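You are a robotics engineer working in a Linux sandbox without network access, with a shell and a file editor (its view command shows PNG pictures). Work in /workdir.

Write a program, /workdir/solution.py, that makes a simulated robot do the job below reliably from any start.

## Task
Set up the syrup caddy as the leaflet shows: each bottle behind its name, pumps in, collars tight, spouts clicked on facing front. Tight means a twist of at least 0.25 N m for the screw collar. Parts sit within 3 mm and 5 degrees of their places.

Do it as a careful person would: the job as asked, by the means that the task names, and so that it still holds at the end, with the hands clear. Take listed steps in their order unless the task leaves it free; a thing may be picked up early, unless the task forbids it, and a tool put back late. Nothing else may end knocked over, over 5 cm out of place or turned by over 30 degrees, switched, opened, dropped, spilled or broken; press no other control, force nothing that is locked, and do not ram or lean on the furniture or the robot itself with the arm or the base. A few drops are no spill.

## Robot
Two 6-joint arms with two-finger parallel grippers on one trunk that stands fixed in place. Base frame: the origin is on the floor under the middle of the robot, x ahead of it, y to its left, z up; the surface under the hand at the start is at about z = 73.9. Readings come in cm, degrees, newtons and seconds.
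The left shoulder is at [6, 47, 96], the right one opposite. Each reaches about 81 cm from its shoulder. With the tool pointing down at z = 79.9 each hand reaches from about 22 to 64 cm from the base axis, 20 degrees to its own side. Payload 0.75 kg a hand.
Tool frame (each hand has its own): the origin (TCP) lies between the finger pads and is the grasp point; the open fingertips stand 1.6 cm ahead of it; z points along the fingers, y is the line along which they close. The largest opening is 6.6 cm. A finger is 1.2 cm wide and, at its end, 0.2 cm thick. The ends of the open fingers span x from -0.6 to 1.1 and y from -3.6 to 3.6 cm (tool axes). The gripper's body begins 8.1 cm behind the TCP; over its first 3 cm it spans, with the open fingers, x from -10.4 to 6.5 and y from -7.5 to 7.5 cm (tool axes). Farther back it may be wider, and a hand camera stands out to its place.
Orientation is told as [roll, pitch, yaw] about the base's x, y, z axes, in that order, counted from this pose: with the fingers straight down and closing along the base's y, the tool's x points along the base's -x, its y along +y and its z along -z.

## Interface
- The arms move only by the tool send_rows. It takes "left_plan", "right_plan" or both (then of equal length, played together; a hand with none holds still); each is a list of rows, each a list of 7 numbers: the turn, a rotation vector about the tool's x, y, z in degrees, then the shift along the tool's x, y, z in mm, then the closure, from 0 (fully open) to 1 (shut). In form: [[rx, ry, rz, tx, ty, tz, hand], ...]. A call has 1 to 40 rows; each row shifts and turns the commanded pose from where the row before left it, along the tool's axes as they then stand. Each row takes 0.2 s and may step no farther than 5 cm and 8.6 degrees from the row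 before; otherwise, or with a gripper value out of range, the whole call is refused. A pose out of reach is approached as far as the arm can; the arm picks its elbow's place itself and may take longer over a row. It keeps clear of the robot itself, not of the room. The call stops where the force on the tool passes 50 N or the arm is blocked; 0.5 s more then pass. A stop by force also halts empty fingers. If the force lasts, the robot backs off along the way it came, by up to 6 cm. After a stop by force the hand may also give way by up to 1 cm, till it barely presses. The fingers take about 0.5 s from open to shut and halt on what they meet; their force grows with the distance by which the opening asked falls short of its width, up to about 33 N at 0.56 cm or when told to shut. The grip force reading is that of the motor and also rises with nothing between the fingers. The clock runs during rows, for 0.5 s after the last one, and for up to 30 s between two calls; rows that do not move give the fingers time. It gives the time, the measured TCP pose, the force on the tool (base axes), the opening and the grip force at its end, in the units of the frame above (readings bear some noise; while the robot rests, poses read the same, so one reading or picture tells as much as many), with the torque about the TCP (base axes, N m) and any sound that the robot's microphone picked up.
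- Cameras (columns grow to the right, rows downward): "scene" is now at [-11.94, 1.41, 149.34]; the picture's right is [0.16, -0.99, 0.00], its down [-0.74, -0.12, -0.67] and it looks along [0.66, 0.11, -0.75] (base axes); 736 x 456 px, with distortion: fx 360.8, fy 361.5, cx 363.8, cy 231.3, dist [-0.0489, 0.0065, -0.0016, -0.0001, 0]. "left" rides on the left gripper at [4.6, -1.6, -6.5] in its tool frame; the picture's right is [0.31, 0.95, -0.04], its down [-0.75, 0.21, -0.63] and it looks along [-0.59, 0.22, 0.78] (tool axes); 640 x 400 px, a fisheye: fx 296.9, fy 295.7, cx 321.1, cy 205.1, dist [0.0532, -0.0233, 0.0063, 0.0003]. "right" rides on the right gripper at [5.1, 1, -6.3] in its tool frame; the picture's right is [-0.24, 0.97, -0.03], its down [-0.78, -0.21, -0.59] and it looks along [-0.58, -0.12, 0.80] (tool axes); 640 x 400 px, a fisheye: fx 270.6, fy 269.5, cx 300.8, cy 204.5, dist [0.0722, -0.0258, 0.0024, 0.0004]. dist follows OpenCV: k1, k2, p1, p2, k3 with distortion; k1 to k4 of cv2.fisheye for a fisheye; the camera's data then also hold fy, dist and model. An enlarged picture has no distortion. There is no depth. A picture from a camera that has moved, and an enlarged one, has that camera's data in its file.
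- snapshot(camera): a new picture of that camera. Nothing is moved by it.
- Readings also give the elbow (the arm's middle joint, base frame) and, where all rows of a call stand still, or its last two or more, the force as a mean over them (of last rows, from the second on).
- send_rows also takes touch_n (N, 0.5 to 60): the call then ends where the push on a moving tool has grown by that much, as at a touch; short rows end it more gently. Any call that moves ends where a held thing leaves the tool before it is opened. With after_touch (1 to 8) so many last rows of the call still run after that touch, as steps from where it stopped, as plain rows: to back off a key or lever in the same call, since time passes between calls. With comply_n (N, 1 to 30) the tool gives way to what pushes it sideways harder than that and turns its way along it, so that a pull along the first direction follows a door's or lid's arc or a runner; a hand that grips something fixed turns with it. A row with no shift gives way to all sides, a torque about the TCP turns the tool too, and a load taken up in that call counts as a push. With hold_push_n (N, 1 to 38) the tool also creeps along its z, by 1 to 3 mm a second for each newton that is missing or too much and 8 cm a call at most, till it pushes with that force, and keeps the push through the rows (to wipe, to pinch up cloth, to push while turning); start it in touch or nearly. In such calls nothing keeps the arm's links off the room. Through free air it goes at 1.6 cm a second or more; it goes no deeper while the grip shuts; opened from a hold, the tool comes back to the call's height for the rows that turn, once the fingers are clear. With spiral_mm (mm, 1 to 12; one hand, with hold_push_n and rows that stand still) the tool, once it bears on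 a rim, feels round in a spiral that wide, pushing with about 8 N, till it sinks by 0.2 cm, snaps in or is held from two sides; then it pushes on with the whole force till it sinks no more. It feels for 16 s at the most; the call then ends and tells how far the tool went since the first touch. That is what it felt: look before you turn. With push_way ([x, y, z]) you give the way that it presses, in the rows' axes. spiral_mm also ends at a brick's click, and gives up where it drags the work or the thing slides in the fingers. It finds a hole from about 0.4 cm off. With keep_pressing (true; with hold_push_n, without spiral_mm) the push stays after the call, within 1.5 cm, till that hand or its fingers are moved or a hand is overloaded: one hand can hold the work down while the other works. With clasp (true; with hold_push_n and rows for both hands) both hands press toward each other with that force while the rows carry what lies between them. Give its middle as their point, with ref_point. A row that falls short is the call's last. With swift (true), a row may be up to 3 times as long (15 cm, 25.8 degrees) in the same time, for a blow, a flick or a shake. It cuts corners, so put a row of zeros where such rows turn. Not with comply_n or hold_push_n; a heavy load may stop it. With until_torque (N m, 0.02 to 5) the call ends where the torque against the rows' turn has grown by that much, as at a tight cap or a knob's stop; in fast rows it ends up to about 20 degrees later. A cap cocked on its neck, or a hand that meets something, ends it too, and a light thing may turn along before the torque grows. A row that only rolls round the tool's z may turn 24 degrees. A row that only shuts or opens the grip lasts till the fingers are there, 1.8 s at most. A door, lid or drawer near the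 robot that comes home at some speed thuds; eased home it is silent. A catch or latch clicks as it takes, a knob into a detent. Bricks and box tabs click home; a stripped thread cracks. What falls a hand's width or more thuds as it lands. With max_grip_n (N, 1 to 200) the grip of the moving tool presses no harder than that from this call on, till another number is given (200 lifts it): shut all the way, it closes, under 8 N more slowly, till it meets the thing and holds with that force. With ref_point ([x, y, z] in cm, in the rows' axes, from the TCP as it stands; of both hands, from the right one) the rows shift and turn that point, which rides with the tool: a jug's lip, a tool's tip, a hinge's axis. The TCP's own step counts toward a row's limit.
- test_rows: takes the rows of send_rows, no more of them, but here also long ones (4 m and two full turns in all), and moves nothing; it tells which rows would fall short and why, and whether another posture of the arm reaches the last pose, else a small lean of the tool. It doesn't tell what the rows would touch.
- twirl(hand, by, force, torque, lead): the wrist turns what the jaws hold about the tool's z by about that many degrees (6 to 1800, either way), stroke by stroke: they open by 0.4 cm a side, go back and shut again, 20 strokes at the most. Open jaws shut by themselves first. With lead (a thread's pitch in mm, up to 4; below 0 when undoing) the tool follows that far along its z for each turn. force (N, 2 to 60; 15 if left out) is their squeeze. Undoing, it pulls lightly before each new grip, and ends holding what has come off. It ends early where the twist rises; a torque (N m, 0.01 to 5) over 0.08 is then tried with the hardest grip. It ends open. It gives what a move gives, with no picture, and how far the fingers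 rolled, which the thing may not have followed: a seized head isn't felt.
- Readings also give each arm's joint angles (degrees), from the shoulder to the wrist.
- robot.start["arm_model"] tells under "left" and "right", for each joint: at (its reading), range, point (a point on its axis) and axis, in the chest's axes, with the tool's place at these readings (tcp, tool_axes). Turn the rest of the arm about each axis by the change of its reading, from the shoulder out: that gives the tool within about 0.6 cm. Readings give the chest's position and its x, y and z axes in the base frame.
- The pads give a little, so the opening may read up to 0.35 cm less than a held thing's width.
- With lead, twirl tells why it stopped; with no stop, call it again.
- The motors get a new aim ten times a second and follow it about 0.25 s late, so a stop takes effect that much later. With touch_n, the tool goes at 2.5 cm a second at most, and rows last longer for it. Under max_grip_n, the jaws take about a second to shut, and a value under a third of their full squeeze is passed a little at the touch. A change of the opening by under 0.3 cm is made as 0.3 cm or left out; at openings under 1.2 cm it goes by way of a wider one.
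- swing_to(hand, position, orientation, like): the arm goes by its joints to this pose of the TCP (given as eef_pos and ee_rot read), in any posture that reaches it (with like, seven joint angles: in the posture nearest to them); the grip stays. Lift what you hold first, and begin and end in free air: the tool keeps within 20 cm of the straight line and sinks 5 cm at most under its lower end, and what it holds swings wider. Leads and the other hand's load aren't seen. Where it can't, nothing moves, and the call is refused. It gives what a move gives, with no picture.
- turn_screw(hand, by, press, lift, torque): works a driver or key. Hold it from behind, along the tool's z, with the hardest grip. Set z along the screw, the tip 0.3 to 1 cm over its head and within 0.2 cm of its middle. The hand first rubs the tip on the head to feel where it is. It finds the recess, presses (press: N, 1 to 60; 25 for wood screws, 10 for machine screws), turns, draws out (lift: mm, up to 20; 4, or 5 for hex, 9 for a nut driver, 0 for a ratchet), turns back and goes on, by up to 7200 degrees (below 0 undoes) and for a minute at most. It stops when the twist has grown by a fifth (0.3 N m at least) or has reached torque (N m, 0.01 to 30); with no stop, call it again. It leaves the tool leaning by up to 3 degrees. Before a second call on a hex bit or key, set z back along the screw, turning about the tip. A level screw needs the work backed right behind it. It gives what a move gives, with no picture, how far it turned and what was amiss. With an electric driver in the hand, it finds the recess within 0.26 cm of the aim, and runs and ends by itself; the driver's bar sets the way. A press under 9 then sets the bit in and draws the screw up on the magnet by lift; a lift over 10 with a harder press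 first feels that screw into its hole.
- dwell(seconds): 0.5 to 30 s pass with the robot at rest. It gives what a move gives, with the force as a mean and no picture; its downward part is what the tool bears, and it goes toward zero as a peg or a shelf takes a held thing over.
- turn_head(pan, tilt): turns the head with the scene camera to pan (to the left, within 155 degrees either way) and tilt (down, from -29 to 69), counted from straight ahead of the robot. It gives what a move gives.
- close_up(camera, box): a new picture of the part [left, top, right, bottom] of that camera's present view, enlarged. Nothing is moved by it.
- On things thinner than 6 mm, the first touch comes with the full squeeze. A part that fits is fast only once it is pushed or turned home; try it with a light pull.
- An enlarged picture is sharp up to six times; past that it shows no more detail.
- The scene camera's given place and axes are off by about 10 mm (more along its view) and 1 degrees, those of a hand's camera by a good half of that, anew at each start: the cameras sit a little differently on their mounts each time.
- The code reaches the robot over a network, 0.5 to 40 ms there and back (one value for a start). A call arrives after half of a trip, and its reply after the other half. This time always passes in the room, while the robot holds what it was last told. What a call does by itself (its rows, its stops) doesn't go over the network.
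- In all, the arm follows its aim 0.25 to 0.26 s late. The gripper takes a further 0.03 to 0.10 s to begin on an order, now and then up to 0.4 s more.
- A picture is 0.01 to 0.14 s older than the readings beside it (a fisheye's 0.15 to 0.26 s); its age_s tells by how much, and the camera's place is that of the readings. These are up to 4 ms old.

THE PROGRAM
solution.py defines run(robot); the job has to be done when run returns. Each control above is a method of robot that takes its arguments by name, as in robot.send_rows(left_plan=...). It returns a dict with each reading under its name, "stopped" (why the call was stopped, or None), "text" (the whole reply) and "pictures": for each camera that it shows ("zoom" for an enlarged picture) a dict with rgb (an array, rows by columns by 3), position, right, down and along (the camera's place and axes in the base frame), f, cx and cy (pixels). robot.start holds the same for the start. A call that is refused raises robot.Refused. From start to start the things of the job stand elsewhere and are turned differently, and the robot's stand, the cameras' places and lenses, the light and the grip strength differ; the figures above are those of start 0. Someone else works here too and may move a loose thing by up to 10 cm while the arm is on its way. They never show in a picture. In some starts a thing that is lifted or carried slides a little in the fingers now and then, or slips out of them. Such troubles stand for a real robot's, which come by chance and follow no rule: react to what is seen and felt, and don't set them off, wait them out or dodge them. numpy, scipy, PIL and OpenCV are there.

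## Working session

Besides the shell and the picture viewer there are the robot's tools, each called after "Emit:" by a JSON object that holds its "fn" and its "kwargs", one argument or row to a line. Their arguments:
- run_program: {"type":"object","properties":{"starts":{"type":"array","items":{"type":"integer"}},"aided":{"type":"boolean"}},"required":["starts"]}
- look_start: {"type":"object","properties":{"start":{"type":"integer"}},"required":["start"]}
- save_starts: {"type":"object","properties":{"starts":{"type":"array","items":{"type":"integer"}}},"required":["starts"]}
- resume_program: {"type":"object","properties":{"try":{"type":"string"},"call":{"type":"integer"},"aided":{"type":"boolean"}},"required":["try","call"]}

Start 0 reads:
time_s: 0.0
left_eef_pos: [34.88, 4.76, 98.22]
left_ee_rot: [0.8, 0.5, -0.3]
left_force: [-0.1, 0.2, 1.4]
left_moment: [0.01, 0.01, -0.03]
left_finger_gap: 6.6
left_grip_force: 0.2
left_joint angles: [55.6, 33.4, 0.0, 55.7, 0.0, 91.8, 55.3]
left_elbow: [18.12, 29.3, 117.8]
right_eef_pos: [40.21, -39.0, 104.64]
right_ee_rot: [-0.3, 0.8, 0.1]
right_force: [-0.5, 0.6, 0.2]
right_moment: [0.02, 0.01, 0.03]
right_finger_gap: 6.6
right_grip_force: 0.1
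right_joint angles: [13.2, -0.9, 0.0, 93.7, -0.1, 88.1, 13.0]
right_elbow: [11.3, -45.67, 126.1]
chest position: [-0.0, -0.01, 95.98]
chest axes: [[1.0, 0.0, 0.0], [0.0, 1.0, 0.0], [0.0, 0.0, 1.0]]
head pan, tilt: [9.1, 48.2]
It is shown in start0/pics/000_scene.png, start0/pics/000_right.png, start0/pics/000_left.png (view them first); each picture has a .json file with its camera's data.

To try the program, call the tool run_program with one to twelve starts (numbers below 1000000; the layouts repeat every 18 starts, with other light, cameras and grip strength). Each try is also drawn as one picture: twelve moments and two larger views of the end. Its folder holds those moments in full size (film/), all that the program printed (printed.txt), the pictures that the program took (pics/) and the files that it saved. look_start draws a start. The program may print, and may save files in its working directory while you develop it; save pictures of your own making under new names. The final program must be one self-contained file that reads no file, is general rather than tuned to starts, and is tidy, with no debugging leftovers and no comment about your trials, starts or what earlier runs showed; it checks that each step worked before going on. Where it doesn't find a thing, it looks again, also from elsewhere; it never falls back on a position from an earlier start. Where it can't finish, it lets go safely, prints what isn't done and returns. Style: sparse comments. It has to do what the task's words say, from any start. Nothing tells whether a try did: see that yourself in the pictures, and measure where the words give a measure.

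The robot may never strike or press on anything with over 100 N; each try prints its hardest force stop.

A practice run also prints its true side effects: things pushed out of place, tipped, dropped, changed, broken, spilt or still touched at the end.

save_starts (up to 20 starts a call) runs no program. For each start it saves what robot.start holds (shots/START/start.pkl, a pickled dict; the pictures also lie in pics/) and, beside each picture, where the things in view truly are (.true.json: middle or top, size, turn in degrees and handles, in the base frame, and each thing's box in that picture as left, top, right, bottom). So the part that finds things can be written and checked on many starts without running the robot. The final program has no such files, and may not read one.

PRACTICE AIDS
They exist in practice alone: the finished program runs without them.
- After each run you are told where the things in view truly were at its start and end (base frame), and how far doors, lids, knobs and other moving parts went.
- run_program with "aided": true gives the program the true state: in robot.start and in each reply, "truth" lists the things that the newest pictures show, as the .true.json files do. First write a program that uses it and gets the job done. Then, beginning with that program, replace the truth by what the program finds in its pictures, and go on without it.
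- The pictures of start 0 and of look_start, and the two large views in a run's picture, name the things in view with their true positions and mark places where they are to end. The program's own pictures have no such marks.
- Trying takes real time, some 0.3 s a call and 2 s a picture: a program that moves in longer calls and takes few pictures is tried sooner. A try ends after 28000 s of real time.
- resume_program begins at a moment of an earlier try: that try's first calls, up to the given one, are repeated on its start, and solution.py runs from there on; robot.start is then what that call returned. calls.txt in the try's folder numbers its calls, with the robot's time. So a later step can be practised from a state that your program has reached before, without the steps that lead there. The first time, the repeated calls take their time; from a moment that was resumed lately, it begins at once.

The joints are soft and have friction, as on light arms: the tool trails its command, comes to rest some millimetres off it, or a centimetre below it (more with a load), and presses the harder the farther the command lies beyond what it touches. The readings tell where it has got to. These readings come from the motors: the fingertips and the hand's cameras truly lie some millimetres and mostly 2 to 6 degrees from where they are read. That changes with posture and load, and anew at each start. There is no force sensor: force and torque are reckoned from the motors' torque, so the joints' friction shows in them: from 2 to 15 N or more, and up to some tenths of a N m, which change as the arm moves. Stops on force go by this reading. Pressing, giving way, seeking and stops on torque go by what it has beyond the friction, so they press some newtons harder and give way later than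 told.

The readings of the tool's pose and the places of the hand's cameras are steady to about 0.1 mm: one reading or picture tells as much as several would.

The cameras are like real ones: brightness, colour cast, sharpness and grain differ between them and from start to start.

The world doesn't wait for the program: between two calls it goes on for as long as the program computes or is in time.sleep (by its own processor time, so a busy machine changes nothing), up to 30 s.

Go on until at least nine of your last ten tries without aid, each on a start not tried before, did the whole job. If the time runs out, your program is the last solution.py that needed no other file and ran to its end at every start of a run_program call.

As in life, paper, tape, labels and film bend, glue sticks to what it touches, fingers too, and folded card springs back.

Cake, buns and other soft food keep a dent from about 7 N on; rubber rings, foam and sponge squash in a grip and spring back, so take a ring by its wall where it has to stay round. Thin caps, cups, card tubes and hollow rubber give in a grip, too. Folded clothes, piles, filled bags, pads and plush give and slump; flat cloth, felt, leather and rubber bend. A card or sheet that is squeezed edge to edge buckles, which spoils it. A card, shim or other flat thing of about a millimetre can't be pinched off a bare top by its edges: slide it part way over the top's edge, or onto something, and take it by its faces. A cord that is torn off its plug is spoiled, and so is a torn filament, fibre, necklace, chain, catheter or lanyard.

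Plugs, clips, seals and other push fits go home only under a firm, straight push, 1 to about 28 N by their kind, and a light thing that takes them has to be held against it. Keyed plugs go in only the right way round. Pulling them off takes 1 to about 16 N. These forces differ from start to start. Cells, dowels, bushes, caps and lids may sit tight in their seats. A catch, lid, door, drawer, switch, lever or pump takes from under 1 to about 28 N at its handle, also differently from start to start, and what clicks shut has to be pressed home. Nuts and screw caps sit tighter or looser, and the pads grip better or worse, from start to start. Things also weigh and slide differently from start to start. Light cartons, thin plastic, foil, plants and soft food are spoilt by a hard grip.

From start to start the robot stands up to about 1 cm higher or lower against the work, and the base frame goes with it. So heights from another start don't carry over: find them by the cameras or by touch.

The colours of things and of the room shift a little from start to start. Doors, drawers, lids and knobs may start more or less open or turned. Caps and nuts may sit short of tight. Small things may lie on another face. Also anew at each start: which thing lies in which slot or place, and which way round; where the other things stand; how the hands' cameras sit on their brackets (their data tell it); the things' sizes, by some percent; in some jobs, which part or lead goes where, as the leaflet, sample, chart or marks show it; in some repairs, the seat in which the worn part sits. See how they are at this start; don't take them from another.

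```bash
cd /workdir; ls -laR . | head -50; cat start0/pics/*.json; nproc; python3 -c "import cv2, scipy, numpy; print(cv2.__version__, scipy.__version__, numpy.__version__)"
```

```text
.:
total 16
drwxr-xr-x  4 agent agent 4096 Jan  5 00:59 .
drwxr-xr-x 22 root  root  4096 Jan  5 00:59 ..
drwxr-xr-x  2 agent agent 4096 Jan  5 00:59 pics
drwxr-xr-x  3 agent agent 4096 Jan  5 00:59 start0

./pics:
total 8
drwxr-xr-x 2 agent agent 4096 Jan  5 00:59 .
drwxr-xr-x 4 agent agent 4096 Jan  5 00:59 ..

./start0:
total 12
drwxr-xr-x 3 agent agent 4096 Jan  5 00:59 .
drwxr-xr-x 4 agent agent 4096 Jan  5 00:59 ..
drwxr-xr-x 2 agent agent 4096 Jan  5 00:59 pics

./start0/pics:
total 1092
drwxr-xr-x 2 agent agent   4096 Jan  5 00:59 .
drwxr-xr-x 3 agent agent   4096 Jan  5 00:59 ..
-rw-r--r-- 1 agent agent    270 Jan  1  1970 000_left.json
-rw-r--r-- 1 agent agent 323221 Jan  1  1970 000_left.png
-rw-r--r-- 1 agent agent    274 Jan  1  1970 000_right.json
-rw-r--r-- 1 agent agent 363833 Jan  1  1970 000_right.png
-rw-r--r-- 1 agent agent    276 Jan  1  1970 000_scene.json
-rw-r--r-- 1 agent agent 407093 Jan  1  1970 000_scene.png
{"position": [30.29, 3.14, 104.55], "right": [-0.3007, 0.952, 0.0563], "down": [0.7538, 0.2011, 0.6256], "along": [0.5844, 0.2305, -0.7781], "f": 296.9, "cx": 321.1, "cy": 205.1, "fy": 295.7, "dist": [0.0532, -0.0233, 0.0063, 0.0003], "model": "fisheye", "age_s": 0.228}{"position": [35.05, -38.12, 111.08], "right": [0.2348, 0.9718, 0.0205], "down": [0.7865, -0.2023, 0.5835], "along": [0.5712, -0.1208, -0.8118], "f": 270.6, "cx": 300.8, "cy": 204.5, "fy": 269.5, "dist": [0.0722, -0.0258, 0.0024, 0.0004], "model": "fisheye", "age_s": 0.251}{"position": [-11.94, 1.41, 149.34], "right": [0.1586, -0.9873, 0.0], "down": [-0.7357, -0.1182, -0.6669], "along": [0.6585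, 0.1058, -0.7451], "f": 360.8, "cx": 363.8, "cy": 231.3, "fy": 361.5, "dist": [-0.0489, 0.0065, -0.0016, -0.0001, 0], "model": "radial", "age_s": 0.112}2
4.12.0 1.16.1 2.3.5
```

View /workdir/start0/pics/000_scene.png

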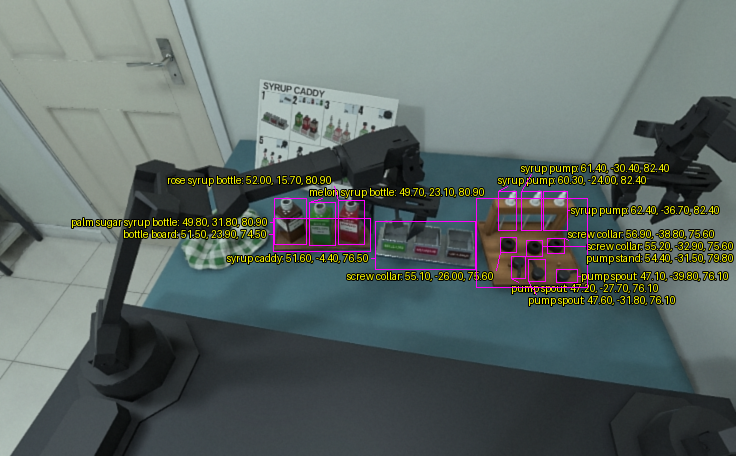

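View /workdir/start0/pics/000_right.png

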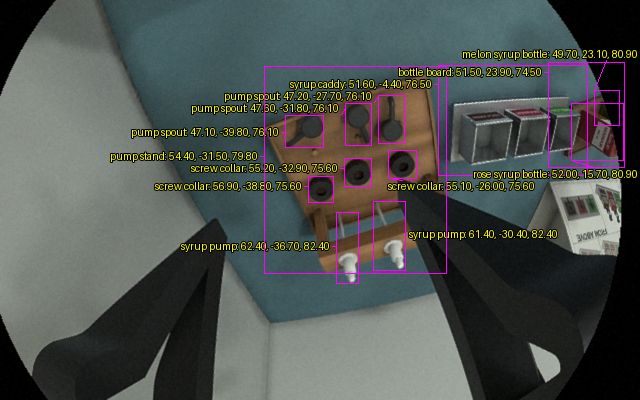

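View /workdir/start0/pics/000_left.png

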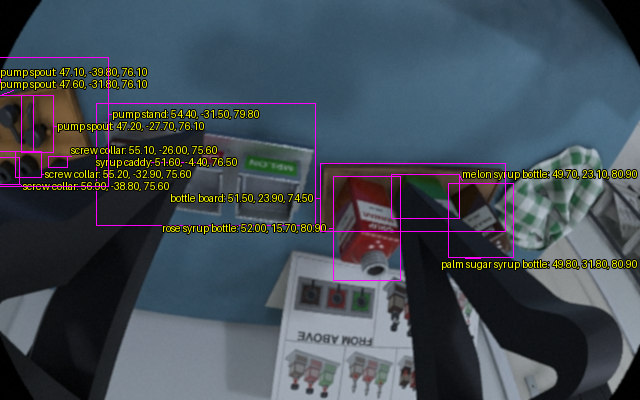

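Emit:
{"fn": "save_starts", "kwargs": {
  "starts": [0,1,2,3,4,5,6,7,8,9,10,11,12,13,14,15,16,17]
}}

```text
shots/0: start.pkl, pics/000_scene.true.json, pics/000_right.true.json, pics/000_left.true.json
shots/1: start.pkl, pics/000_scene.true.json, pics/000_right.true.json, pics/000_left.true.json
shots/2: start.pkl, pics/000_scene.true.json, pics/000_right.true.json, pics/000_left.true.json
shots/3: start.pkl, pics/000_scene.true.json, pics/000_right.true.json, pics/000_left.true.json
shots/4: start.pkl, pics/000_scene.true.json, pics/000_right.true.json, pics/000_left.true.json
shots/5: start.pkl, pics/000_scene.true.json, pics/000_right.true.json, pics/000_left.true.json
shots/6: start.pkl, pics/000_scene.true.json, pics/000_right.true.json, pics/000_left.true.json
shots/7: start.pkl, pics/000_scene.true.json, pics/000_right.true.json, pics/000_left.true.json
shots/8: start.pkl, pics/000_scene.true.json, pics/000_right.true.json, pics/000_left.true.json
shots/9: start.pkl, pics/000_scene.true.json, pics/000_right.true.json, pics/000_left.true.json
shots/10: start.pkl, pics/000_scene.true.json, pics/000_right.true.json, pics/000_left.true.json
shots/11: start.pkl, pics/000_scene.true.json, pics/000_right.true.json, pics/000_left.true.json
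shots/12: start.pkl, pics/000_scene.true.json, pics/000_right.true.json, pics/000_left.true.json
shots/13: start.pkl, pics/000_scene.true.json, pics/000_right.true.json, pics/000_left.true.json
shots/14: start.pkl, pics/000_scene.true.json, pics/000_right.true.json, pics/000_left.true.json
shots/15: start.pkl, pics/000_scene.true.json, pics/000_right.true.json, pics/000_left.true.json
shots/16: start.pkl, pics/000_scene.true.json, pics/000_right.true.json, pics/000_left.true.json
shots/17: start.pkl, pics/000_scene.true.json, pics/000_right.true.json, pics/000_left.true.json
```

```bash
cd /workdir; ls -R shots/0; cat shots/0/pics/000_scene.true.json; python3 -c "
import pickle
d=pickle.load(open('shots/0/start.pkl','rb'))
for k,v in d.items():
    if k=='pictures':
        for c,p in v.items(): print(c,{a:(b if a!='rgb' else b.shape) for a,b in p.items()})
    else: print(repr(k),':',v)
"
```

```text
shots/0:
pics
start.pkl

shots/0/pics:
000_left.json
000_left.png
000_left.true.json
000_right.json
000_right.png
000_right.true.json
000_scene.json
000_scene.png
000_scene.true.json
{"time_s": 0.0, "things": [{"name": "syrup caddy", "centre": [51.6, -4.4, 76.5], "size": [25.8, 9.8, 5.3], "yaw": -90.0, "tilt": 0, "foot_top_z": [73.9, 79.2], "box": [375, 221, 475, 269]}, {"name": "melon syrup bottle", "centre": [49.7, 23.1, 80.9], "size": [5.3, 5.3, 12.4], "yaw": -85.0, "tilt": 0, "foot_top_z": [74.7, 87.0], "box": [309, 202, 335, 245]}, {"name": "syrup pump", "centre": [60.3, -24.0, 82.4], "size": [2.6, 2.6, 14.2], "yaw": 9.0, "tilt": 0, "foot_top_z": [75.4, 89.5], "box": [498, 191, 516, 230]}, {"name": "rose syrup bottle", "centre": [52.0, 15.7, 80.9], "size": [5.3, 5.3, 12.4], "yaw": 84.0, "tilt": 0, "foot_top_z": [74.7, 87.0], "box": [338, 200, 364, 244]}, {"name": "syrup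 pump", "centre": [61.4, -30.4, 82.4], "size": [2.6, 2.6, 14.2], "yaw": -93.0, "tilt": 0, "foot_top_z": [75.4, 89.5], "box": [521, 191, 541, 230]}, {"name": "palm sugar syrup bottle", "centre": [49.8, 31.8, 80.9], "size": [5.3, 5.3, 12.4], "yaw": 54.0, "tilt": 0, "foot_top_z": [74.7, 87.1], "box": [274, 198, 306, 244]}, {"name": "syrup pump", "centre": [62.4, -36.7, 82.4], "size": [2.6, 2.6, 14.2], "yaw": -59.0, "tilt": 0, "foot_top_z": [75.4, 89.5], "box": [543, 191, 567, 230]}, {"name": "screw collar", "centre": [55.1, -26.0, 75.6], "size": [3.7, 3.7, 1.8], "yaw": -57.0, "tilt": 0, "foot_top_z": [74.7, 76.5], "box": [500, 237, 516, 252]}, {"name": "pump spout", "centre": [47.2, -27.7, 76.1], "size": [3.0, 6.2, 2.8], "yaw": -94.0, "tilt": 0, "foot_top_z": [74.7, 77.5], "box": [511, 256, 525, 278]}, {"name": "screw collar", "centre": [55.2, -32.9, 75.6], "size": [3.7, 3.7, 1.8], "yaw": 162.0, "tilt": 0, "foot_top_z": [74.7, 76.5], "box": [526, 240, 542, 256]}, {"name": "pump spout", "centre": [47.6, -31.8, 76.1], "size": [3.0, 6.2, 2.8], "yaw": 105.0, "tilt": 0, "foot_top_z": [74.7, 77.5], "box": [528, 259, 545, 281]}, {"name": "screw collar", "centre": [56.9, -38.8, 75.6], "size": [3.7, 3.7, 1.8], "yaw": 49.0, "tilt": 0, "foot_top_z": [74.7, 76.5], "box": [547, 238, 564, 253]}, {"name": "pump spout", "centre": [47.1, -39.8, 76.1], "size": [3.0, 6.2, 2.8], "yaw": 30.0, "tilt": 0, "foot_top_z": [74.7, 77.5], "box": [556, 269, 577, 282]}, {"name": "pump stand", "centre": [54.4, -31.5, 79.8], "size": [23.5, 21.3, 11.9], "yaw": -80.0, "tilt": 0, "foot_top_z": [73.9, 85.8], "box": [476, 198, 587, 287]}, {"name": "bottle board", "centre": [51.5, 23.9, 74.5], "size": [25.8, 11.0, 1.2], "yaw": -78.0, "tilt": 0, "foot_top_z": [73.9, 75.1], "box": [273, 218, 370, 251]}]}'stopped'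 : None
'text' : time_s: 0.0
left_eef_pos: [34.88, 4.76, 98.22]
left_ee_rot: [0.8, 0.5, -0.3]
left_force: [-0.1, 0.2, 1.4]
left_moment: [0.01, 0.01, -0.03]
left_finger_gap: 6.6
left_grip_force: 0.2
left_joint angles: [55.6, 33.4, 0.0, 55.7, 0.0, 91.8, 55.3]
left_elbow: [18.12, 29.3, 117.8]
right_eef_pos: [40.21, -39.0, 104.64]
right_ee_rot: [-0.3, 0.8, 0.1]
right_force: [-0.5, 0.6, 0.2]
right_moment: [0.02, 0.01, 0.03]
right_finger_gap: 6.6
right_grip_force: 0.1
right_joint angles: [13.2, -0.9, 0.0, 93.7, -0.1, 88.1, 13.0]
right_elbow: [11.3, -45.67, 126.1]
chest position: [-0.0, -0.01, 95.98]
chest axes: [[1.0, 0.0, 0.0], [0.0, 1.0, 0.0], [0.0, 0.0, 1.0]]
head pan, tilt: [9.1, 48.2]
'time_s' : 0.0
'left_eef_pos' : [34.88, 4.76, 98.22]
'left_ee_rot' : [0.8, 0.5, -0.3]
'left_force' : [-0.1, 0.2, 1.4]
'left_moment' : [0.01, 0.01, -0.03]
'left_finger_gap' : 6.6
'left_grip_force' : 0.2
'left_joint angles' : [55.6, 33.4, 0.0, 55.7, 0.0, 91.8, 55.3]
'left_elbow' : [18.12, 29.3, 117.8]
'right_eef_pos' : [40.21, -39.0, 104.64]
'right_ee_rot' : [-0.3, 0.8, 0.1]
'right_force' : [-0.5, 0.6, 0.2]
'right_moment' : [0.02, 0.01, 0.03]
'right_finger_gap' : 6.6
'right_grip_force' : 0.1
'right_joint angles' : [13.2, -0.9, 0.0, 93.7, -0.1, 88.1, 13.0]
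'right_elbow' : [11.3, -45.67, 126.1]
'chest position' : [-0.0, -0.01, 95.98]
'chest axes' : [[1.0, 0.0, 0.0], [0.0, 1.0, 0.0], [0.0, 0.0, 1.0]]
'head pan, tilt' : [9.1, 48.2]
scene {'position': array([-11.94,   1.41, 149.34]), 'right': array([ 0.1586, -0.9873,  0.    ]), 'down': array([-0.7357, -0.1182, -0.6669]), 'along': array([ 0.6585,  0.1058, -0.7451]), 'f': 360.8, 'cx': 363.8, 'cy': 231.3, 'fy': 361.5, 'dist': array([-0.0489,  0.0065, -0.0016, -0.0001,  0.    ]), 'model': 'radial', 'age_s': 0.112, 'rgb': (456, 736, 3)}
right {'position': array([ 35.05, -38.12, 111.08]), 'right': array([0.2348, 0.9718, 0.0205]), 'down': array([ 0.7865, -0.2023,  0.5835]), 'along': array([ 0.5712, -0.1208, -0.8118]), 'f': 270.6, 'cx': 300.8, 'cy': 204.5, 'fy': 269.5, 'dist': array([ 0.0722, -0.0258,  0.0024,  0.0004]), 'model': 'fisheye', 'age_s': 0.251, 'rgb': (400, 640, 3)}
left {'position': array([ 30.29,   3.14, 104.55]), 'right': array([-0.3007,  0.952 ,  0.0563]), 'down': array([0.7538, 0.2011, 0.6256]), 'along': array([ 0.5844,  0.2305, -0.7781]), 'f': 296.9, 'cx': 321.1, 'cy': 205.1, 'fy': 295.7, 'dist': array([ 0.0532, -0.0233,  0.0063,  0.0003]), 'model': 'fisheye', 'age_s': 0.228, 'rgb': (400, 640, 3)}
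'arm_model' : {'left': {'at': [55.64, 33.44, 0.0, 55.74, 0.02, 91.82, 55.26], 'range': [[-175.0, 175.0], [-104.0, 70.0], [0.0, 0.0], [2.0, 178.0], [-175.0, 175.0], [-105.0, 126.0], [-175.0, 175.0]], 'point': [[6.0, 47.0, -4.8], [6.0, 47.0, 0.0], [6.0, 47.0, 0.0], [18.13, 29.25, 21.75], [29.42, 12.74, 22.04], [35.07, 4.49, 22.18], [34.96, 4.64, 11.71]], 'axis': [[0.0, 0.0, -1.0], [0.8255, 0.5644, 0.0], [0.0, 0.0, 0.0], [0.8255, 0.5644, 0.0], [-0.5644, 0.8254, -0.0143], [0.8255, 0.5644, -0.0004], [0.0102, -0.0142, 0.9998]], 'slides': [False, False, False, False, False, False, False], 'tcp': [34.87, 4.77, 2.21], 'tool_axes': [[-0.9999, 0.0058, 0.0095], [0.0059, 0.9999, 0.0142], [-0.0094, 0.0142, -0.9999]]}, 'right': {'at': [13.22, -0.89, 0.0, 93.71, -0.13, 88.1, 13.03], 'range': [[-175.0, 175.0], [-104.0, 70.0], [0.0, 0.0], [2.0, 178.0], [-175.0, 175.0], [-105.0, 126.0], [-175.0, 175.0]], 'point': [[6.0, -47.0, -4.81], [6.0, -47.0, 0.0], [6.0, -47.0, 0.0], [11.34, -45.75, 30.09], [30.79, -41.18, 29.1], [40.51, -38.89, 28.61], [40.35, -38.96, 18.14]], 'axis': [[0.0, 0.0, 1.0], [-0.2286, 0.9735, 0.0], [0.0, 0.0, 0.0], [-0.2286, 0.9735, 0.0], [0.9723, 0.2284, -0.0492], [-0.2287, 0.9735, -0.0022], [-0.0152, -0.0058, -0.9999]], 'slides': [False, False, False, False, False, False, False], 'tcp': [40.22, -39.01, 8.64], 'tool_axes': [[-0.9999, -0.0024, 0.0144], [-0.0025, 1.0, -0.0058], [-0.0144, -0.0058, -0.9999]]}}
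```

```bash
cd /workdir; cat > t.py <<'E'
import pickle, json, numpy as np, cv2
ims=[]
for s in range(18):
    d=pickle.load(open(f'shots/{s}/start.pkl','rb'))
    ims.append(d['pictures']['scene']['rgb'])
    t=json.load(open(f'shots/{s}/pics/000_scene.true.json'))
    print('---',s,d['left_eef_pos'],d['right_eef_pos'],d['head pan, tilt'],d['pictures']['scene']['position'],d['chest position'])
    for th in t['things']:
        if th['name'] in('screw collar','pump spout','syrup pump'):
            continue
        print('  ',th['name'],th['centre'],th['size'],th['yaw'],th['foot_top_z'])
    for n in ('screw collar','pump spout','syrup pump'):
        l=[th for th in t['things'] if th['name']==n]
        print('  ',n,l[0]['size'] if l else None,l[0]['foot_top_z'] if l else None,[(th['centre'][:2],th['yaw'],th['tilt']) for th in l])
for k in range(3):
    g=np.vstack([np.hstack(ims[k*6+i*2:k*6+i*2+2]) for i in range(3)])
    cv2.imwrite(f'pics/sc{k}.png',g[...,::-1])
E
python3 t.py
```

```text
--- 0 [34.88, 4.76, 98.22] [40.21, -39.0, 104.64] [9.1, 48.2] [-11.94   1.41 149.34] [-0.0, -0.01, 95.98]
   syrup caddy [51.6, -4.4, 76.5] [25.8, 9.8, 5.3] -90.0 [73.9, 79.2]
   melon syrup bottle [49.7, 23.1, 80.9] [5.3, 5.3, 12.4] -85.0 [74.7, 87.0]
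   rose syrup bottle [52.0, 15.7, 80.9] [5.3, 5.3, 12.4] 84.0 [74.7, 87.0]
   palm sugar syrup bottle [49.8, 31.8, 80.9] [5.3, 5.3, 12.4] 54.0 [74.7, 87.1]
   pump stand [54.4, -31.5, 79.8] [23.5, 21.3, 11.9] -80.0 [73.9, 85.8]
   bottle board [51.5, 23.9, 74.5] [25.8, 11.0, 1.2] -78.0 [73.9, 75.1]
   screw collar [3.7, 3.7, 1.8] [74.7, 76.5] [([55.1, -26.0], -57.0, 0), ([55.2, -32.9], 162.0, 0), ([56.9, -38.8], 49.0, 0)]
   pump spout [3.0, 6.2, 2.8] [74.7, 77.5] [([47.2, -27.7], -94.0, 0), ([47.6, -31.8], 105.0, 0), ([47.1, -39.8], 30.0, 0)]
   syrup pump [2.6, 2.6, 14.2] [75.4, 89.5] [([60.3, -24.0], 9.0, 0), ([61.4, -30.4], -93.0, 0), ([62.4, -36.7], -59.0, 0)]
--- 1 [35.14, -0.59, 97.62] [37.69, -34.41, 104.67] [-6.4, 50.0] [-12.08  -0.97 149.05] [-0.02, -0.01, 95.99]
   syrup caddy [54.5, -9.9, 76.3] [25.1, 9.5, 5.2] -71.0 [73.7, 78.9]
   rose syrup bottle [56.9, 11.7, 80.5] [5.2, 5.2, 12.0] 0.0 [74.5, 86.5]
   melon syrup bottle [58.3, 26.5, 80.5] [5.2, 5.2, 12.0] -180.0 [74.5, 86.5]
   palm sugar syrup bottle [55.1, 19.8, 80.5] [5.2, 5.2, 12.0] 93.0 [74.5, 86.5]
   pump stand [56.3, -37.1, 79.5] [22.8, 20.7, 11.6] -101.0 [73.7, 85.3]
   bottle board [56.4, 19.6, 74.3] [22.8, 11.1, 1.2] -98.0 [73.7, 74.8]
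   screw collar [3.6, 3.6, 1.8] [74.5, 76.3] [([59.2, -31.1], -67.0, 0), ([59.0, -35.9], -9.0, 0), ([55.4, -41.9], 169.0, 0)]
   pump spout [2.9, 6.0, 2.7] [74.5, 77.2] [([50.9, -30.5], 68.0, 0), ([48.2, -36.2], 153.0, 0), ([49.0, -41.9], 88.0, 0)]
   syrup pump [2.5, 2.5, 13.8] [75.1, 88.9] [([64.2, -32.3], -114.0, 0), ([63.0, -38.4], -97.0, 0), ([61.8, -44.5], 50.0, 0)]
--- 2 [35.1, 0.13, 97.18] [36.44, -32.45, 107.61] [-20.4, 48.1] [-12.38  -3.1  149.35] [-0.01, -0.0, 96.0]
   syrup caddy [48.8, -7.4, 75.7] [25.6, 9.7, 5.3] -106.0 [73.0, 78.3]
   palm sugar syrup bottle [51.9, 12.8, 80.0] [5.3, 5.3, 12.3] 100.0 [73.8, 86.1]
   melon syrup bottle [58.5, 27.3, 80.0] [5.3, 5.3, 12.3] -56.0 [73.8, 86.1]
   rose syrup bottle [54.1, 20.0, 80.0] [5.3, 5.3, 12.3] 170.0 [73.8, 86.1]
   pump stand [51.9, -35.7, 79.0] [23.3, 21.2, 11.9] -78.0 [73.0, 84.9]
   bottle board [54.9, 19.7, 73.6] [25.9, 10.7, 1.2] -108.0 [73.0, 74.2]
   screw collar [3.7, 3.7, 1.8] [73.9, 75.7] [([48.8, -30.1], 121.0, 0), ([52.5, -36.9], -170.0, 0), ([54.4, -42.4], -61.0, 0)]
   pump spout [3.0, 6.2, 2.8] [73.9, 76.6] [([42.9, -31.0], 161.0, 0), ([44.9, -37.0], 147.0, 0), ([44.7, -44.9], -129.0, 0)]
   syrup pump [2.6, 2.6, 14.1] [74.5, 88.6] [([57.4, -28.0], 144.0, 0), ([58.7, -34.2], -100.0, 0), ([60.1, -40.4], -2.0, 0)]
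--- 3 [34.49, 6.92, 98.2] [30.49, -28.61, 109.67] [-8.2, 35.3] [-10.78  -1.43 151.47] [-0.01, -0.01, 96.0]
   syrup caddy [52.2, -5.3, 76.4] [26.0, 9.9, 5.4] -97.0 [73.7, 79.1]
   palm sugar syrup bottle [54.4, 28.3, 80.8] [5.4, 5.4, 12.5] -169.0 [74.6, 87.0]
   rose syrup bottle [54.9, 21.3, 80.8] [5.4, 5.4, 12.5] 94.0 [74.6, 87.0]
   melon syrup bottle [56.8, 14.0, 80.8] [5.4, 5.4, 12.5] 179.0 [74.6, 87.0]
   bottle board [54.9, 21.3, 74.4] [22.6, 10.2, 1.3] -86.0 [73.7, 75.0]
   pump stand [54.7, -34.0, 79.7] [23.6, 21.5, 12.0] -85.0 [73.7, 85.8]
   screw collar [3.8, 3.8, 1.8] [74.6, 76.4] [([53.4, -27.0], -63.0, 0), ([56.4, -32.8], -151.0, 0), ([54.1, -39.7], -7.0, 0)]
   pump spout [3.0, 6.2, 2.8] [74.6, 77.4] [([47.3, -26.8], 149.0, 0), ([47.8, -33.0], 78.0, 0), ([49.3, -38.8], 157.0, 0)]
   syrup pump [2.6, 2.6, 14.3] [75.2, 89.5] [([61.2, -26.9], 134.0, 0), ([61.8, -33.3], -71.0, 0), ([62.4, -39.8], -22.0, 0)]
--- 4 [34.8, 5.07, 97.1] [40.75, -35.88, 106.09] [10.2, 58.3] [-13.18   1.35 147.86] [-0.0, -0.0, 95.99]
   syrup caddy [49.5, -3.0, 75.6] [25.1, 9.6, 5.2] -100.0 [73.0, 78.2]
   palm sugar syrup bottle [52.3, 23.7, 79.8] [5.2, 5.2, 12.0] 30.0 [73.8, 85.9]
   melon syrup bottle [50.4, 31.1, 79.8] [5.2, 5.2, 12.0] 92.0 [73.8, 85.9]
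   rose syrup bottle [55.1, 16.7, 79.8] [5.2, 5.2, 12.0] 22.0 [73.8, 85.9]
   pump stand [51.2, -32.4, 78.9] [22.8, 20.8, 11.6] -72.0 [73.0, 84.7]
   bottle board [52.9, 23.9, 73.6] [22.9, 10.9, 1.2] -80.0 [73.0, 74.2]
   screw collar [3.6, 3.6, 1.8] [73.9, 75.6] [([50.7, -25.1], 158.0, 0), ([53.2, -31.5], -129.0, 0), ([54.6, -40.0], 21.0, 0)]
   pump spout [2.9, 6.0, 2.7] [73.9, 76.6] [([43.9, -27.7], 116.0, 0), ([45.9, -33.3], 154.0, 0), ([47.3, -40.3], 70.0, 0)]
   syrup pump [2.5, 2.5, 13.8] [74.5, 88.3] [([55.8, -24.3], 95.0, 0), ([57.7, -30.2], -4.0, 0), ([59.7, -36.1], -102.0, 0)]
--- 5 [28.54, 4.02, 104.39] [31.93, -33.85, 99.7] [1.4, 59.1] [-13.16   0.18 147.77] [0.0, -0.01, 96.0]
   syrup caddy [54.0, -10.2, 76.3] [23.0, 8.7, 4.8] -72.0 [73.9, 78.6]
   palm sugar syrup bottle [50.0, 17.7, 80.2] [4.8, 4.8, 11.0] -151.0 [74.7, 85.7]
   rose syrup bottle [53.4, 25.8, 80.2] [4.8, 4.8, 11.0] -110.0 [74.7, 85.7]
   melon syrup bottle [47.8, 11.0, 80.2] [4.8, 4.8, 11.0] 67.0 [74.7, 85.7]
   pump stand [53.7, -38.2, 79.2] [20.9, 19.0, 10.6] -95.0 [73.9, 84.5]
   bottle board [51.0, 18.0, 74.5] [23.9, 10.7, 1.2] -103.0 [73.9, 75.1]
   screw collar [3.3, 3.3, 1.6] [74.6, 76.3] [([56.3, -32.4], 21.0, 0), ([52.2, -38.9], -78.0, 0), ([53.3, -45.8], 147.0, 0)]
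   pump spout [2.7, 5.5, 2.5] [74.6, 77.1] [([48.9, -32.5], 83.0, 0), ([46.6, -37.5], -169.0, 0), ([48.3, -42.9], 121.0, 0)]
   syrup pump [2.3, 2.3, 12.6] [75.2, 87.9] [([60.4, -33.0], 53.0, 0), ([59.9, -38.7], -96.0, 0), ([59.4, -44.4], -28.0, 0)]
--- 6 [34.79, 5.27, 98.76] [37.28, -39.96, 103.07] [-16.2, 48.0] [-12.16  -2.48 149.37] [0.01, 0.01, 96.02]
   syrup caddy [56.1, -9.1, 77.4] [25.0, 9.5, 5.2] -72.0 [74.8, 79.9]
   palm sugar syrup bottle [52.9, 10.4, 81.6] [5.2, 5.2, 12.0] -51.0 [75.6, 87.6]
   rose syrup bottle [49.2, 25.9, 81.6] [5.2, 5.2, 12.0] -124.0 [75.6, 87.6]
   melon syrup bottle [50.8, 18.2, 81.6] [5.2, 5.2, 12.0] -147.0 [75.6, 87.6]
   bottle board [50.8, 18.2, 75.4] [25.1, 11.8, 1.2] -78.0 [74.8, 76.0]
   pump stand [54.9, -36.1, 80.6] [22.7, 20.7, 11.6] -74.0 [74.8, 86.3]
   screw collar [3.6, 3.6, 1.8] [75.6, 77.4] [([54.1, -27.7], 46.0, 0), ([56.0, -34.9], 76.0, 0), ([56.4, -43.0], 146.0, 0)]
   pump spout [2.9, 6.0, 2.7] [75.6, 78.3] [([47.2, -31.9], 94.0, 0), ([47.7, -38.7], -136.0, 0), ([49.7, -45.7], 141.0, 0)]
   syrup pump [2.5, 2.5, 13.7] [76.2, 90.0] [([59.7, -28.3], -44.0, 0), ([61.4, -34.2], -172.0, 0), ([63.2, -40.2], -47.0, 0)]
--- 7 [28.44, 4.99, 106.49] [39.24, -32.3, 103.9] [6.4, 59.6] [-13.28   0.83 147.7 ] [-0.01, -0.0, 95.99]
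   syrup caddy [52.7, -6.4, 76.1] [24.2, 9.2, 5.0] -79.0 [73.6, 78.6]
   palm sugar syrup bottle [49.3, 13.6, 80.2] [5.0, 5.0, 11.6] 67.0 [74.4, 86.0]
   melon syrup bottle [49.8, 21.9, 80.2] [5.0, 5.0, 11.6] -15.0 [74.4, 86.0]
   rose syrup bottle [53.2, 27.8, 80.2] [5.0, 5.0, 11.6] -15.0 [74.4, 86.0]
   pump stand [56.1, -32.6, 79.2] [22.0, 20.0, 11.2] -91.0 [73.6, 84.8]
   bottle board [50.3, 20.8, 74.2] [22.2, 11.4, 1.2] -115.0 [73.6, 74.8]
   screw collar [3.5, 3.5, 1.7] [74.4, 76.1] [([56.7, -26.6], -142.0, 0), ([58.0, -31.1], 123.0, 0), ([56.6, -36.8], 31.0, 0)]
   pump spout [2.8, 5.8, 2.6] [74.4, 77.0] [([50.2, -26.5], 90.0, 0), ([47.8, -32.2], -3.0, 0), ([47.6, -38.2], -75.0, 0)]
   syrup pump [2.4, 2.4, 13.3] [75.0, 88.3] [([62.8, -26.6], 137.0, 0), ([62.7, -32.6], -4.0, 0), ([62.7, -38.6], 41.0, 0)]
--- 8 [34.03, 9.09, 103.4] [46.84, -31.49, 99.7] [1.4, 39.9] [-11.03   0.23 150.68] [0.0, 0.01, 95.99]
   syrup caddy [58.8, -5.4, 76.3] [23.6, 9.0, 4.9] -90.0 [73.9, 78.8]
   palm sugar syrup bottle [56.2, 24.3, 80.4] [4.9, 4.9, 11.3] 105.0 [74.8, 86.1]
   rose syrup bottle [55.3, 31.9, 80.4] [4.9, 4.9, 11.3] -157.0 [74.8, 86.1]
   melon syrup bottle [53.1, 16.0, 80.4] [4.9, 4.9, 11.3] 168.0 [74.8, 86.1]
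   pump stand [57.3, -30.4, 79.4] [21.4, 19.5, 10.9] -91.0 [73.9, 84.8]
   bottle board [54.9, 24.7, 74.5] [24.4, 11.1, 1.3] -100.0 [73.9, 75.2]
   screw collar [3.4, 3.4, 1.7] [74.7, 76.3] [([55.2, -23.3], 113.0, 0), ([57.9, -29.4], 72.0, 0), ([55.9, -34.7], -33.0, 0)]
   pump spout [2.7, 5.7, 2.5] [74.7, 77.2] [([49.9, -25.1], 145.0, 0), ([51.4, -30.3], -43.0, 0), ([50.5, -36.8], 8.0, 0)]
   syrup pump [2.4, 2.4, 13.0] [75.3, 88.2] [([63.8, -24.7], 104.0, 0), ([63.7, -30.5], 161.0, 0), ([63.6, -36.4], -95.0, 0)]
--- 9 [34.92, 4.29, 97.51] [32.86, -25.84, 109.01] [-9.5, 49.3] [-12.07  -1.45 149.16] [-0.0, -0.01, 95.99]
   syrup caddy [52.7, -10.5, 75.8] [25.9, 9.8, 5.3] -82.0 [73.2, 78.5]
   rose syrup bottle [56.9, 10.6, 80.2] [5.3, 5.3, 12.4] -94.0 [74.0, 86.4]
   melon syrup bottle [57.2, 25.5, 80.5] [5.3, 5.3, 12.4] -75.0 [74.0, 86.9]
   palm sugar syrup bottle [58.0, 18.0, 80.2] [5.3, 5.3, 12.4] 71.0 [74.0, 86.4]
   bottle board [57.2, 17.2, 73.8] [22.2, 11.4, 1.3] -99.0 [73.2, 74.4]
   pump stand [52.8, -37.7, 79.1] [23.5, 21.4, 12.0] -82.0 [73.2, 85.1]
   screw collar [3.7, 3.7, 1.8] [74.0, 75.8] [([52.4, -31.3], 111.0, 0), ([53.5, -36.4], 148.0, 0), ([53.0, -46.3], 155.0, 0)]
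   pump spout [3.0, 6.2, 2.8] [74.0, 76.8] [([44.7, -32.3], 93.0, 0), ([44.7, -38.1], -159.0, 0), ([46.7, -44.3], 111.0, 0)]
   syrup pump [2.6, 2.6, 14.2] [74.7, 88.9] [([58.9, -30.3], -156.0, 0), ([59.8, -36.7], 140.0, 0), ([60.7, -43.0], 54.0, 0)]
--- 10 [34.81, 5.08, 99.91] [46.31, -38.29, 100.27] [-15.4, 44.0] [-11.74  -2.46 149.99] [-0.01, -0.01, 95.99]
   syrup caddy [50.3, -5.0, 76.2] [24.5, 9.3, 5.1] -64.0 [73.6, 78.7]
   rose syrup bottle [53.2, 30.3, 80.3] [5.1, 5.1, 11.7] 28.0 [74.5, 86.2]
   melon syrup bottle [53.5, 22.4, 80.3] [5.1, 5.1, 11.7] 100.0 [74.5, 86.2]
   palm sugar syrup bottle [51.1, 15.8, 80.3] [5.1, 5.1, 11.7] -102.0 [74.5, 86.2]
   pump stand [55.2, -32.7, 79.3] [22.3, 20.2, 11.3] -75.0 [73.6, 85.0]
   bottle board [52.1, 23.0, 74.3] [23.5, 11.2, 1.2] -98.0 [73.6, 74.9]
   screw collar [3.5, 3.5, 1.7] [74.5, 76.2] [([53.7, -25.1], -60.0, 0), ([57.0, -30.0], -12.0, 0), ([58.2, -37.7], -114.0, 0)]
   pump spout [2.8, 5.9, 2.6] [74.5, 77.1] [([47.8, -28.4], 105.0, 0), ([47.1, -34.5], 30.0, 0), ([51.9, -39.7], 131.0, 0)]
   syrup pump [2.5, 2.5, 13.5] [75.1, 88.5] [([60.1, -25.2], -130.0, 0), ([61.7, -31.0], -81.0, 0), ([63.2, -36.9], 51.0, 0)]
--- 11 [34.94, 3.9, 98.95] [33.19, -25.3, 108.96] [1.6, 44.3] [-11.43   0.27 149.95] [-0.01, -0.03, 95.99]
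   syrup caddy [52.2, -1.1, 77.2] [25.9, 9.8, 5.3] -98.0 [74.5, 79.9]
   rose syrup bottle [55.4, 20.2, 81.5] [5.3, 5.3, 12.4] 127.0 [75.3, 87.7]
   melon syrup bottle [51.0, 26.2, 81.5] [5.3, 5.3, 12.4] -159.0 [75.3, 87.7]
   palm sugar syrup bottle [49.0, 33.9, 81.5] [5.3, 5.3, 12.4] 175.0 [75.3, 87.7]
   bottle board [51.9, 26.9, 75.1] [23.2, 11.7, 1.1] -74.0 [74.5, 75.7]
   pump stand [54.3, -30.2, 80.5] [23.5, 21.4, 12.0] -75.0 [74.5, 86.5]
   screw collar [3.7, 3.7, 1.8] [75.4, 77.2] [([53.4, -25.1], -172.0, 0), ([54.7, -31.5], 85.0, 0), ([58.4, -35.9], -51.0, 0)]
   pump spout [3.0, 6.2, 2.8] [75.4, 78.2] [([45.3, -25.5], 97.0, 0), ([47.3, -31.0], -128.0, 0), ([50.2, -36.6], 102.0, 0)]
   syrup pump [2.6, 2.6, 14.2] [76.0, 90.3] [([59.4, -22.1], -123.0, 0), ([61.1, -28.3], -43.0, 0), ([62.8, -34.5], 51.0, 0)]
--- 12 [34.87, 4.82, 102.67] [40.59, -27.33, 103.25] [4.6, 45.0] [-11.53   0.74 149.84] [0.01, 0.02, 95.98]
   syrup caddy [53.5, -2.8, 77.1] [23.0, 8.7, 4.7] -88.0 [74.7, 79.5]
   palm sugar syrup bottle [52.5, 25.5, 81.0] [4.7, 4.7, 11.0] 105.0 [75.5, 86.5]
   melon syrup bottle [49.5, 30.9, 81.0] [4.7, 4.7, 11.0] 15.0 [75.5, 86.5]
   rose syrup bottle [52.3, 16.9, 81.0] [4.7, 4.7, 11.0] -146.0 [75.5, 86.5]
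   pump stand [58.2, -28.0, 80.1] [20.9, 19.0, 10.6] -99.0 [74.7, 85.4]
   bottle board [51.6, 25.2, 75.3] [26.0, 10.6, 1.2] -75.0 [74.7, 75.9]
   screw collar [3.3, 3.3, 1.6] [75.5, 77.1] [([60.0, -21.6], 113.0, 0), ([58.5, -26.9], -41.0, 0), ([57.5, -34.6], 123.0, 0)]
   pump spout [2.7, 5.5, 2.5] [75.5, 78.0] [([53.1, -18.6], 155.0, 0), ([52.2, -26.2], 73.0, 0), ([52.5, -31.5], 90.0, 0)]
   syrup pump [2.3, 2.3, 12.6] [76.1, 88.7] [([65.2, -23.4], -116.0, 0), ([64.3, -29.0], 19.0, 0), ([63.5, -34.6], -85.0, 0)]
--- 13 [34.59, 6.45, 100.44] [43.17, -35.32, 105.6] [-6.2, 38.5] [-10.98  -1.05 150.91] [-0.01, 0.01, 96.0]
   syrup caddy [52.1, -4.2, 77.3] [24.1, 9.2, 5.0] -97.0 [74.8, 79.8]
   rose syrup bottle [54.6, 16.7, 81.3] [5.0, 5.0, 11.5] 101.0 [75.6, 87.1]
   palm sugar syrup bottle [50.8, 24.1, 81.3] [5.0, 5.0, 11.5] -117.0 [75.6, 87.1]
   melon syrup bottle [50.4, 32.2, 81.3] [5.0, 5.0, 11.5] -114.0 [75.6, 87.1]
   pump stand [57.4, -30.4, 80.4] [21.9, 19.9, 11.1] -95.0 [74.8, 85.9]
   bottle board [52.6, 24.0, 75.4] [25.8, 11.8, 1.1] -80.0 [74.8, 75.9]
   screw collar [3.5, 3.5, 1.7] [75.6, 77.3] [([59.5, -24.5], 21.0, 0), ([57.9, -29.3], 130.0, 0), ([57.8, -35.5], 119.0, 0)]
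   pump spout [2.8, 5.8, 2.6] [75.6, 78.2] [([51.2, -25.3], 94.0, 0), ([51.4, -29.9], 124.0, 0), ([48.3, -36.2], -133.0, 0)]
   syrup pump [2.4, 2.4, 13.2] [76.2, 89.4] [([64.4, -25.0], 65.0, 0), ([63.9, -30.9], -143.0, 0), ([63.4, -36.9], 49.0, 0)]
--- 14 [40.12, 58.93, 97.28] [36.94, -45.76, 108.34] [-17.8, 42.0] [-11.67  -2.89 150.32] [0.01, 0.0, 96.0]
   syrup caddy [52.0, -11.3, 76.9] [24.0, 9.1, 5.0] -86.0 [74.4, 79.3]
   palm sugar syrup bottle [50.2, 25.4, 80.9] [5.0, 5.0, 11.5] 78.0 [75.1, 86.7]
   melon syrup bottle [51.0, 17.8, 80.9] [5.0, 5.0, 11.5] -46.0 [75.1, 86.7]
   rose syrup bottle [51.3, 9.1, 80.9] [5.0, 5.0, 11.5] 177.0 [75.1, 86.7]Traceback (most recent call last):
  File "/workdir/t.py", line 11, in <module>
    print('  ',th['name'],th['centre'],th['size'],th['yaw'],th['foot_top_z'])
                                       ~~^^^^^^^^
KeyError: 'size'
```

View /workdir/pics/sc0.png

```text
The path /workdir/pics/sc0.png does not exist. Please provide a valid path.
```

```bash
cd /workdir; sed -i "s/print('  ',th\['name'\],th\['centre'\],th\['size'\],th\['yaw'\],th\['foot_top_z'\])/print('  ',th['name'],th.get('centre'),th.get('size'),th.get('yaw'),th.get('foot_top_z'), th if 'size' not in th else '')/" t.py; python3 t.py | sed -n '/--- 14/,$p'
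```

```text
--- 14 [40.12, 58.93, 97.28] [36.94, -45.76, 108.34] [-17.8, 42.0] [-11.67  -2.89 150.32] [0.01, 0.0, 96.0]
   syrup caddy [52.0, -11.3, 76.9] [24.0, 9.1, 5.0] -86.0 [74.4, 79.3] 
   palm sugar syrup bottle [50.2, 25.4, 80.9] [5.0, 5.0, 11.5] 78.0 [75.1, 86.7] 
   melon syrup bottle [51.0, 17.8, 80.9] [5.0, 5.0, 11.5] -46.0 [75.1, 86.7] 
   rose syrup bottle [51.3, 9.1, 80.9] [5.0, 5.0, 11.5] 177.0 [75.1, 86.7] 
   napkin [47.3, 42.4, 76.3] None None None {'name': 'napkin', 'centre': [47.3, 42.4, 76.3], 'corners': [[35.1, 40.4, 74.4], [49.6, 31.7, 74.4], [53.5, 48.8, 74.4], [40.2, 53.2, 74.7]], 'top_z': 79.8, 'own_corners': [[47.5, 40.6, 74.4], [51.9, 33.4, 75.5], [49.6, 31.7, 74.4], [36.3, 50.4, 74.5]], 'lies_open': 0.31, 'box': [98, 297, 197, 380]}
   pump stand [53.3, -38.6, 79.9] [21.8, 19.8, 11.1] -107.0 [74.4, 85.5] 
   screw collar [3.5, 3.5, 1.7] [75.2, 76.9] [([56.7, -32.8], -32.0, 0), ([52.7, -40.8], 129.0, 0), ([52.4, -46.0], 120.0, 0)]
   pump spout [2.8, 5.8, 2.6] [75.2, 77.8] [([49.6, -32.7], 75.0, 0), ([47.0, -37.5], -159.0, 0), ([44.4, -44.0], 71.0, 0)]
   syrup pump [2.4, 2.4, 13.2] [75.8, 89.0] [([61.3, -34.8], 63.0, 0), ([59.6, -40.5], 80.0, 0), ([57.9, -46.2], -126.0, 0)]
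--- 15 [28.07, 6.66, 106.92] [29.02, -20.23, 111.58] [-14.0, 36.1] [-11.03  -2.4  151.32] [0.01, 0.01, 96.01]
   syrup caddy [56.7, -4.7, 77.3] [25.4, 9.7, 5.3] -93.0 [74.7, 80.0] 
   rose syrup bottle [53.8, 24.3, 81.6] [5.3, 5.3, 12.2] -105.0 [75.5, 87.7] 
   melon syrup bottle [58.3, 31.0, 81.6] [5.3, 5.3, 12.2] 171.0 [75.5, 87.7] 
   palm sugar syrup bottle [54.4, 16.5, 81.6] [5.3, 5.3, 12.2] 173.0 [75.5, 87.7] 
   screw collar [3.7, 3.7, 1.8] [75.6, 77.3] [([58.4, -23.2], -65.0, 0), ([56.2, -31.8], 4.0, 0), ([58.9, -39.2], -104.0, 0)]
   pump spout [2.9, 6.1, 2.7] [75.5, 78.3] [([51.8, -23.1], 96.0, 0), ([49.7, -31.2], -170.0, 0), ([50.9, -39.3], 106.0, 0)]
   syrup pump [2.6, 2.6, 14.0] [76.2, 90.2] [([64.7, -24.6], 168.0, 0), ([64.8, -30.9], 30.0, 0), ([64.9, -37.2], 143.0, 0)]
--- 16 [28.75, 2.03, 106.32] [37.57, -31.35, 104.38] [-14.0, 42.0] [-11.5   -2.29 150.33] [0.0, -0.02, 96.0]
   syrup caddy [59.7, -6.2, 76.8] [24.3, 9.2, 5.0] -80.0 [74.3, 79.3] 
   palm sugar syrup bottle [51.4, 16.4, 80.9] [5.0, 5.0, 11.6] 68.0 [75.1, 86.7] 
   melon syrup bottle [55.5, 29.5, 80.9] [5.0, 5.0, 11.6] 110.0 [75.1, 86.7] 
   rose syrup bottle [52.6, 22.4, 80.9] [5.0, 5.0, 11.6] 159.0 [75.1, 86.7] 
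   pump stand [58.3, -32.6, 79.9] [22.1, 20.1, 11.2] -98.0 [74.3, 85.5] 
   bottle board [52.6, 22.4, 74.9] [24.7, 10.6, 1.2] -112.0 [74.3, 75.5] 
   screw collar [3.5, 3.5, 1.7] [75.1, 76.8] [([60.7, -26.4], -118.0, 0), ([59.7, -32.1], -4.0, 0), ([56.3, -38.5], -158.0, 0)]
   pump spout [2.8, 5.8, 2.6] [75.1, 77.7] [([53.2, -25.7], -102.0, 0), ([51.8, -30.6], 7.0, 0), ([51.5, -38.6], -153.0, 0)]
   syrup pump [2.4, 2.4, 13.3] [75.7, 89.0] [([65.7, -27.6], -99.0, 0), ([64.9, -33.5], -32.0, 0), ([64.0, -39.5], -166.0, 0)]
--- 17 [34.98, 3.8, 100.59] [42.51, -37.33, 102.18] [-0.9, 38.7] [-1.0940e+01 -1.5000e-01  1.5087e+02] [-0.0, -0.0, 96.01]
   syrup caddy [55.7, -6.6, 76.2] [23.5, 8.9, 4.9] -70.0 [73.7, 78.6] 
   rose syrup bottle [53.9, 26.5, 80.2] [4.9, 4.9, 11.3] -119.0 [74.6, 85.9] 
   palm sugar syrup bottle [51.2, 19.9, 80.2] [4.9, 4.9, 11.3] 91.0 [74.6, 85.9] 
   melon syrup bottle [52.6, 13.7, 80.2] [4.9, 4.9, 11.3] 6.0 [74.6, 85.9] 
   pump stand [57.1, -31.5, 79.2] [21.4, 19.4, 10.9] -92.0 [73.7, 84.6] 
   bottle board [53.5, 20.0, 74.4] [23.2, 11.7, 1.3] -84.0 [73.7, 75.0] 
   screw collar [3.4, 3.4, 1.7] [74.5, 76.2] [([58.8, -25.5], -27.0, 0), ([56.4, -31.4], 41.0, 0), ([56.6, -36.3], -128.0, 0)]
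   pump spout [2.7, 5.6, 2.5] [74.5, 77.1] [([51.6, -25.5], 118.0, 0), ([52.2, -31.8], 158.0, 0), ([50.8, -38.3], 72.0, 0)]
   syrup pump [2.4, 2.4, 12.9] [75.1, 88.0] [([63.8, -26.0], -13.0, 0), ([63.6, -31.8], 144.0, 0), ([63.3, -37.6], 28.0, 0)]
```

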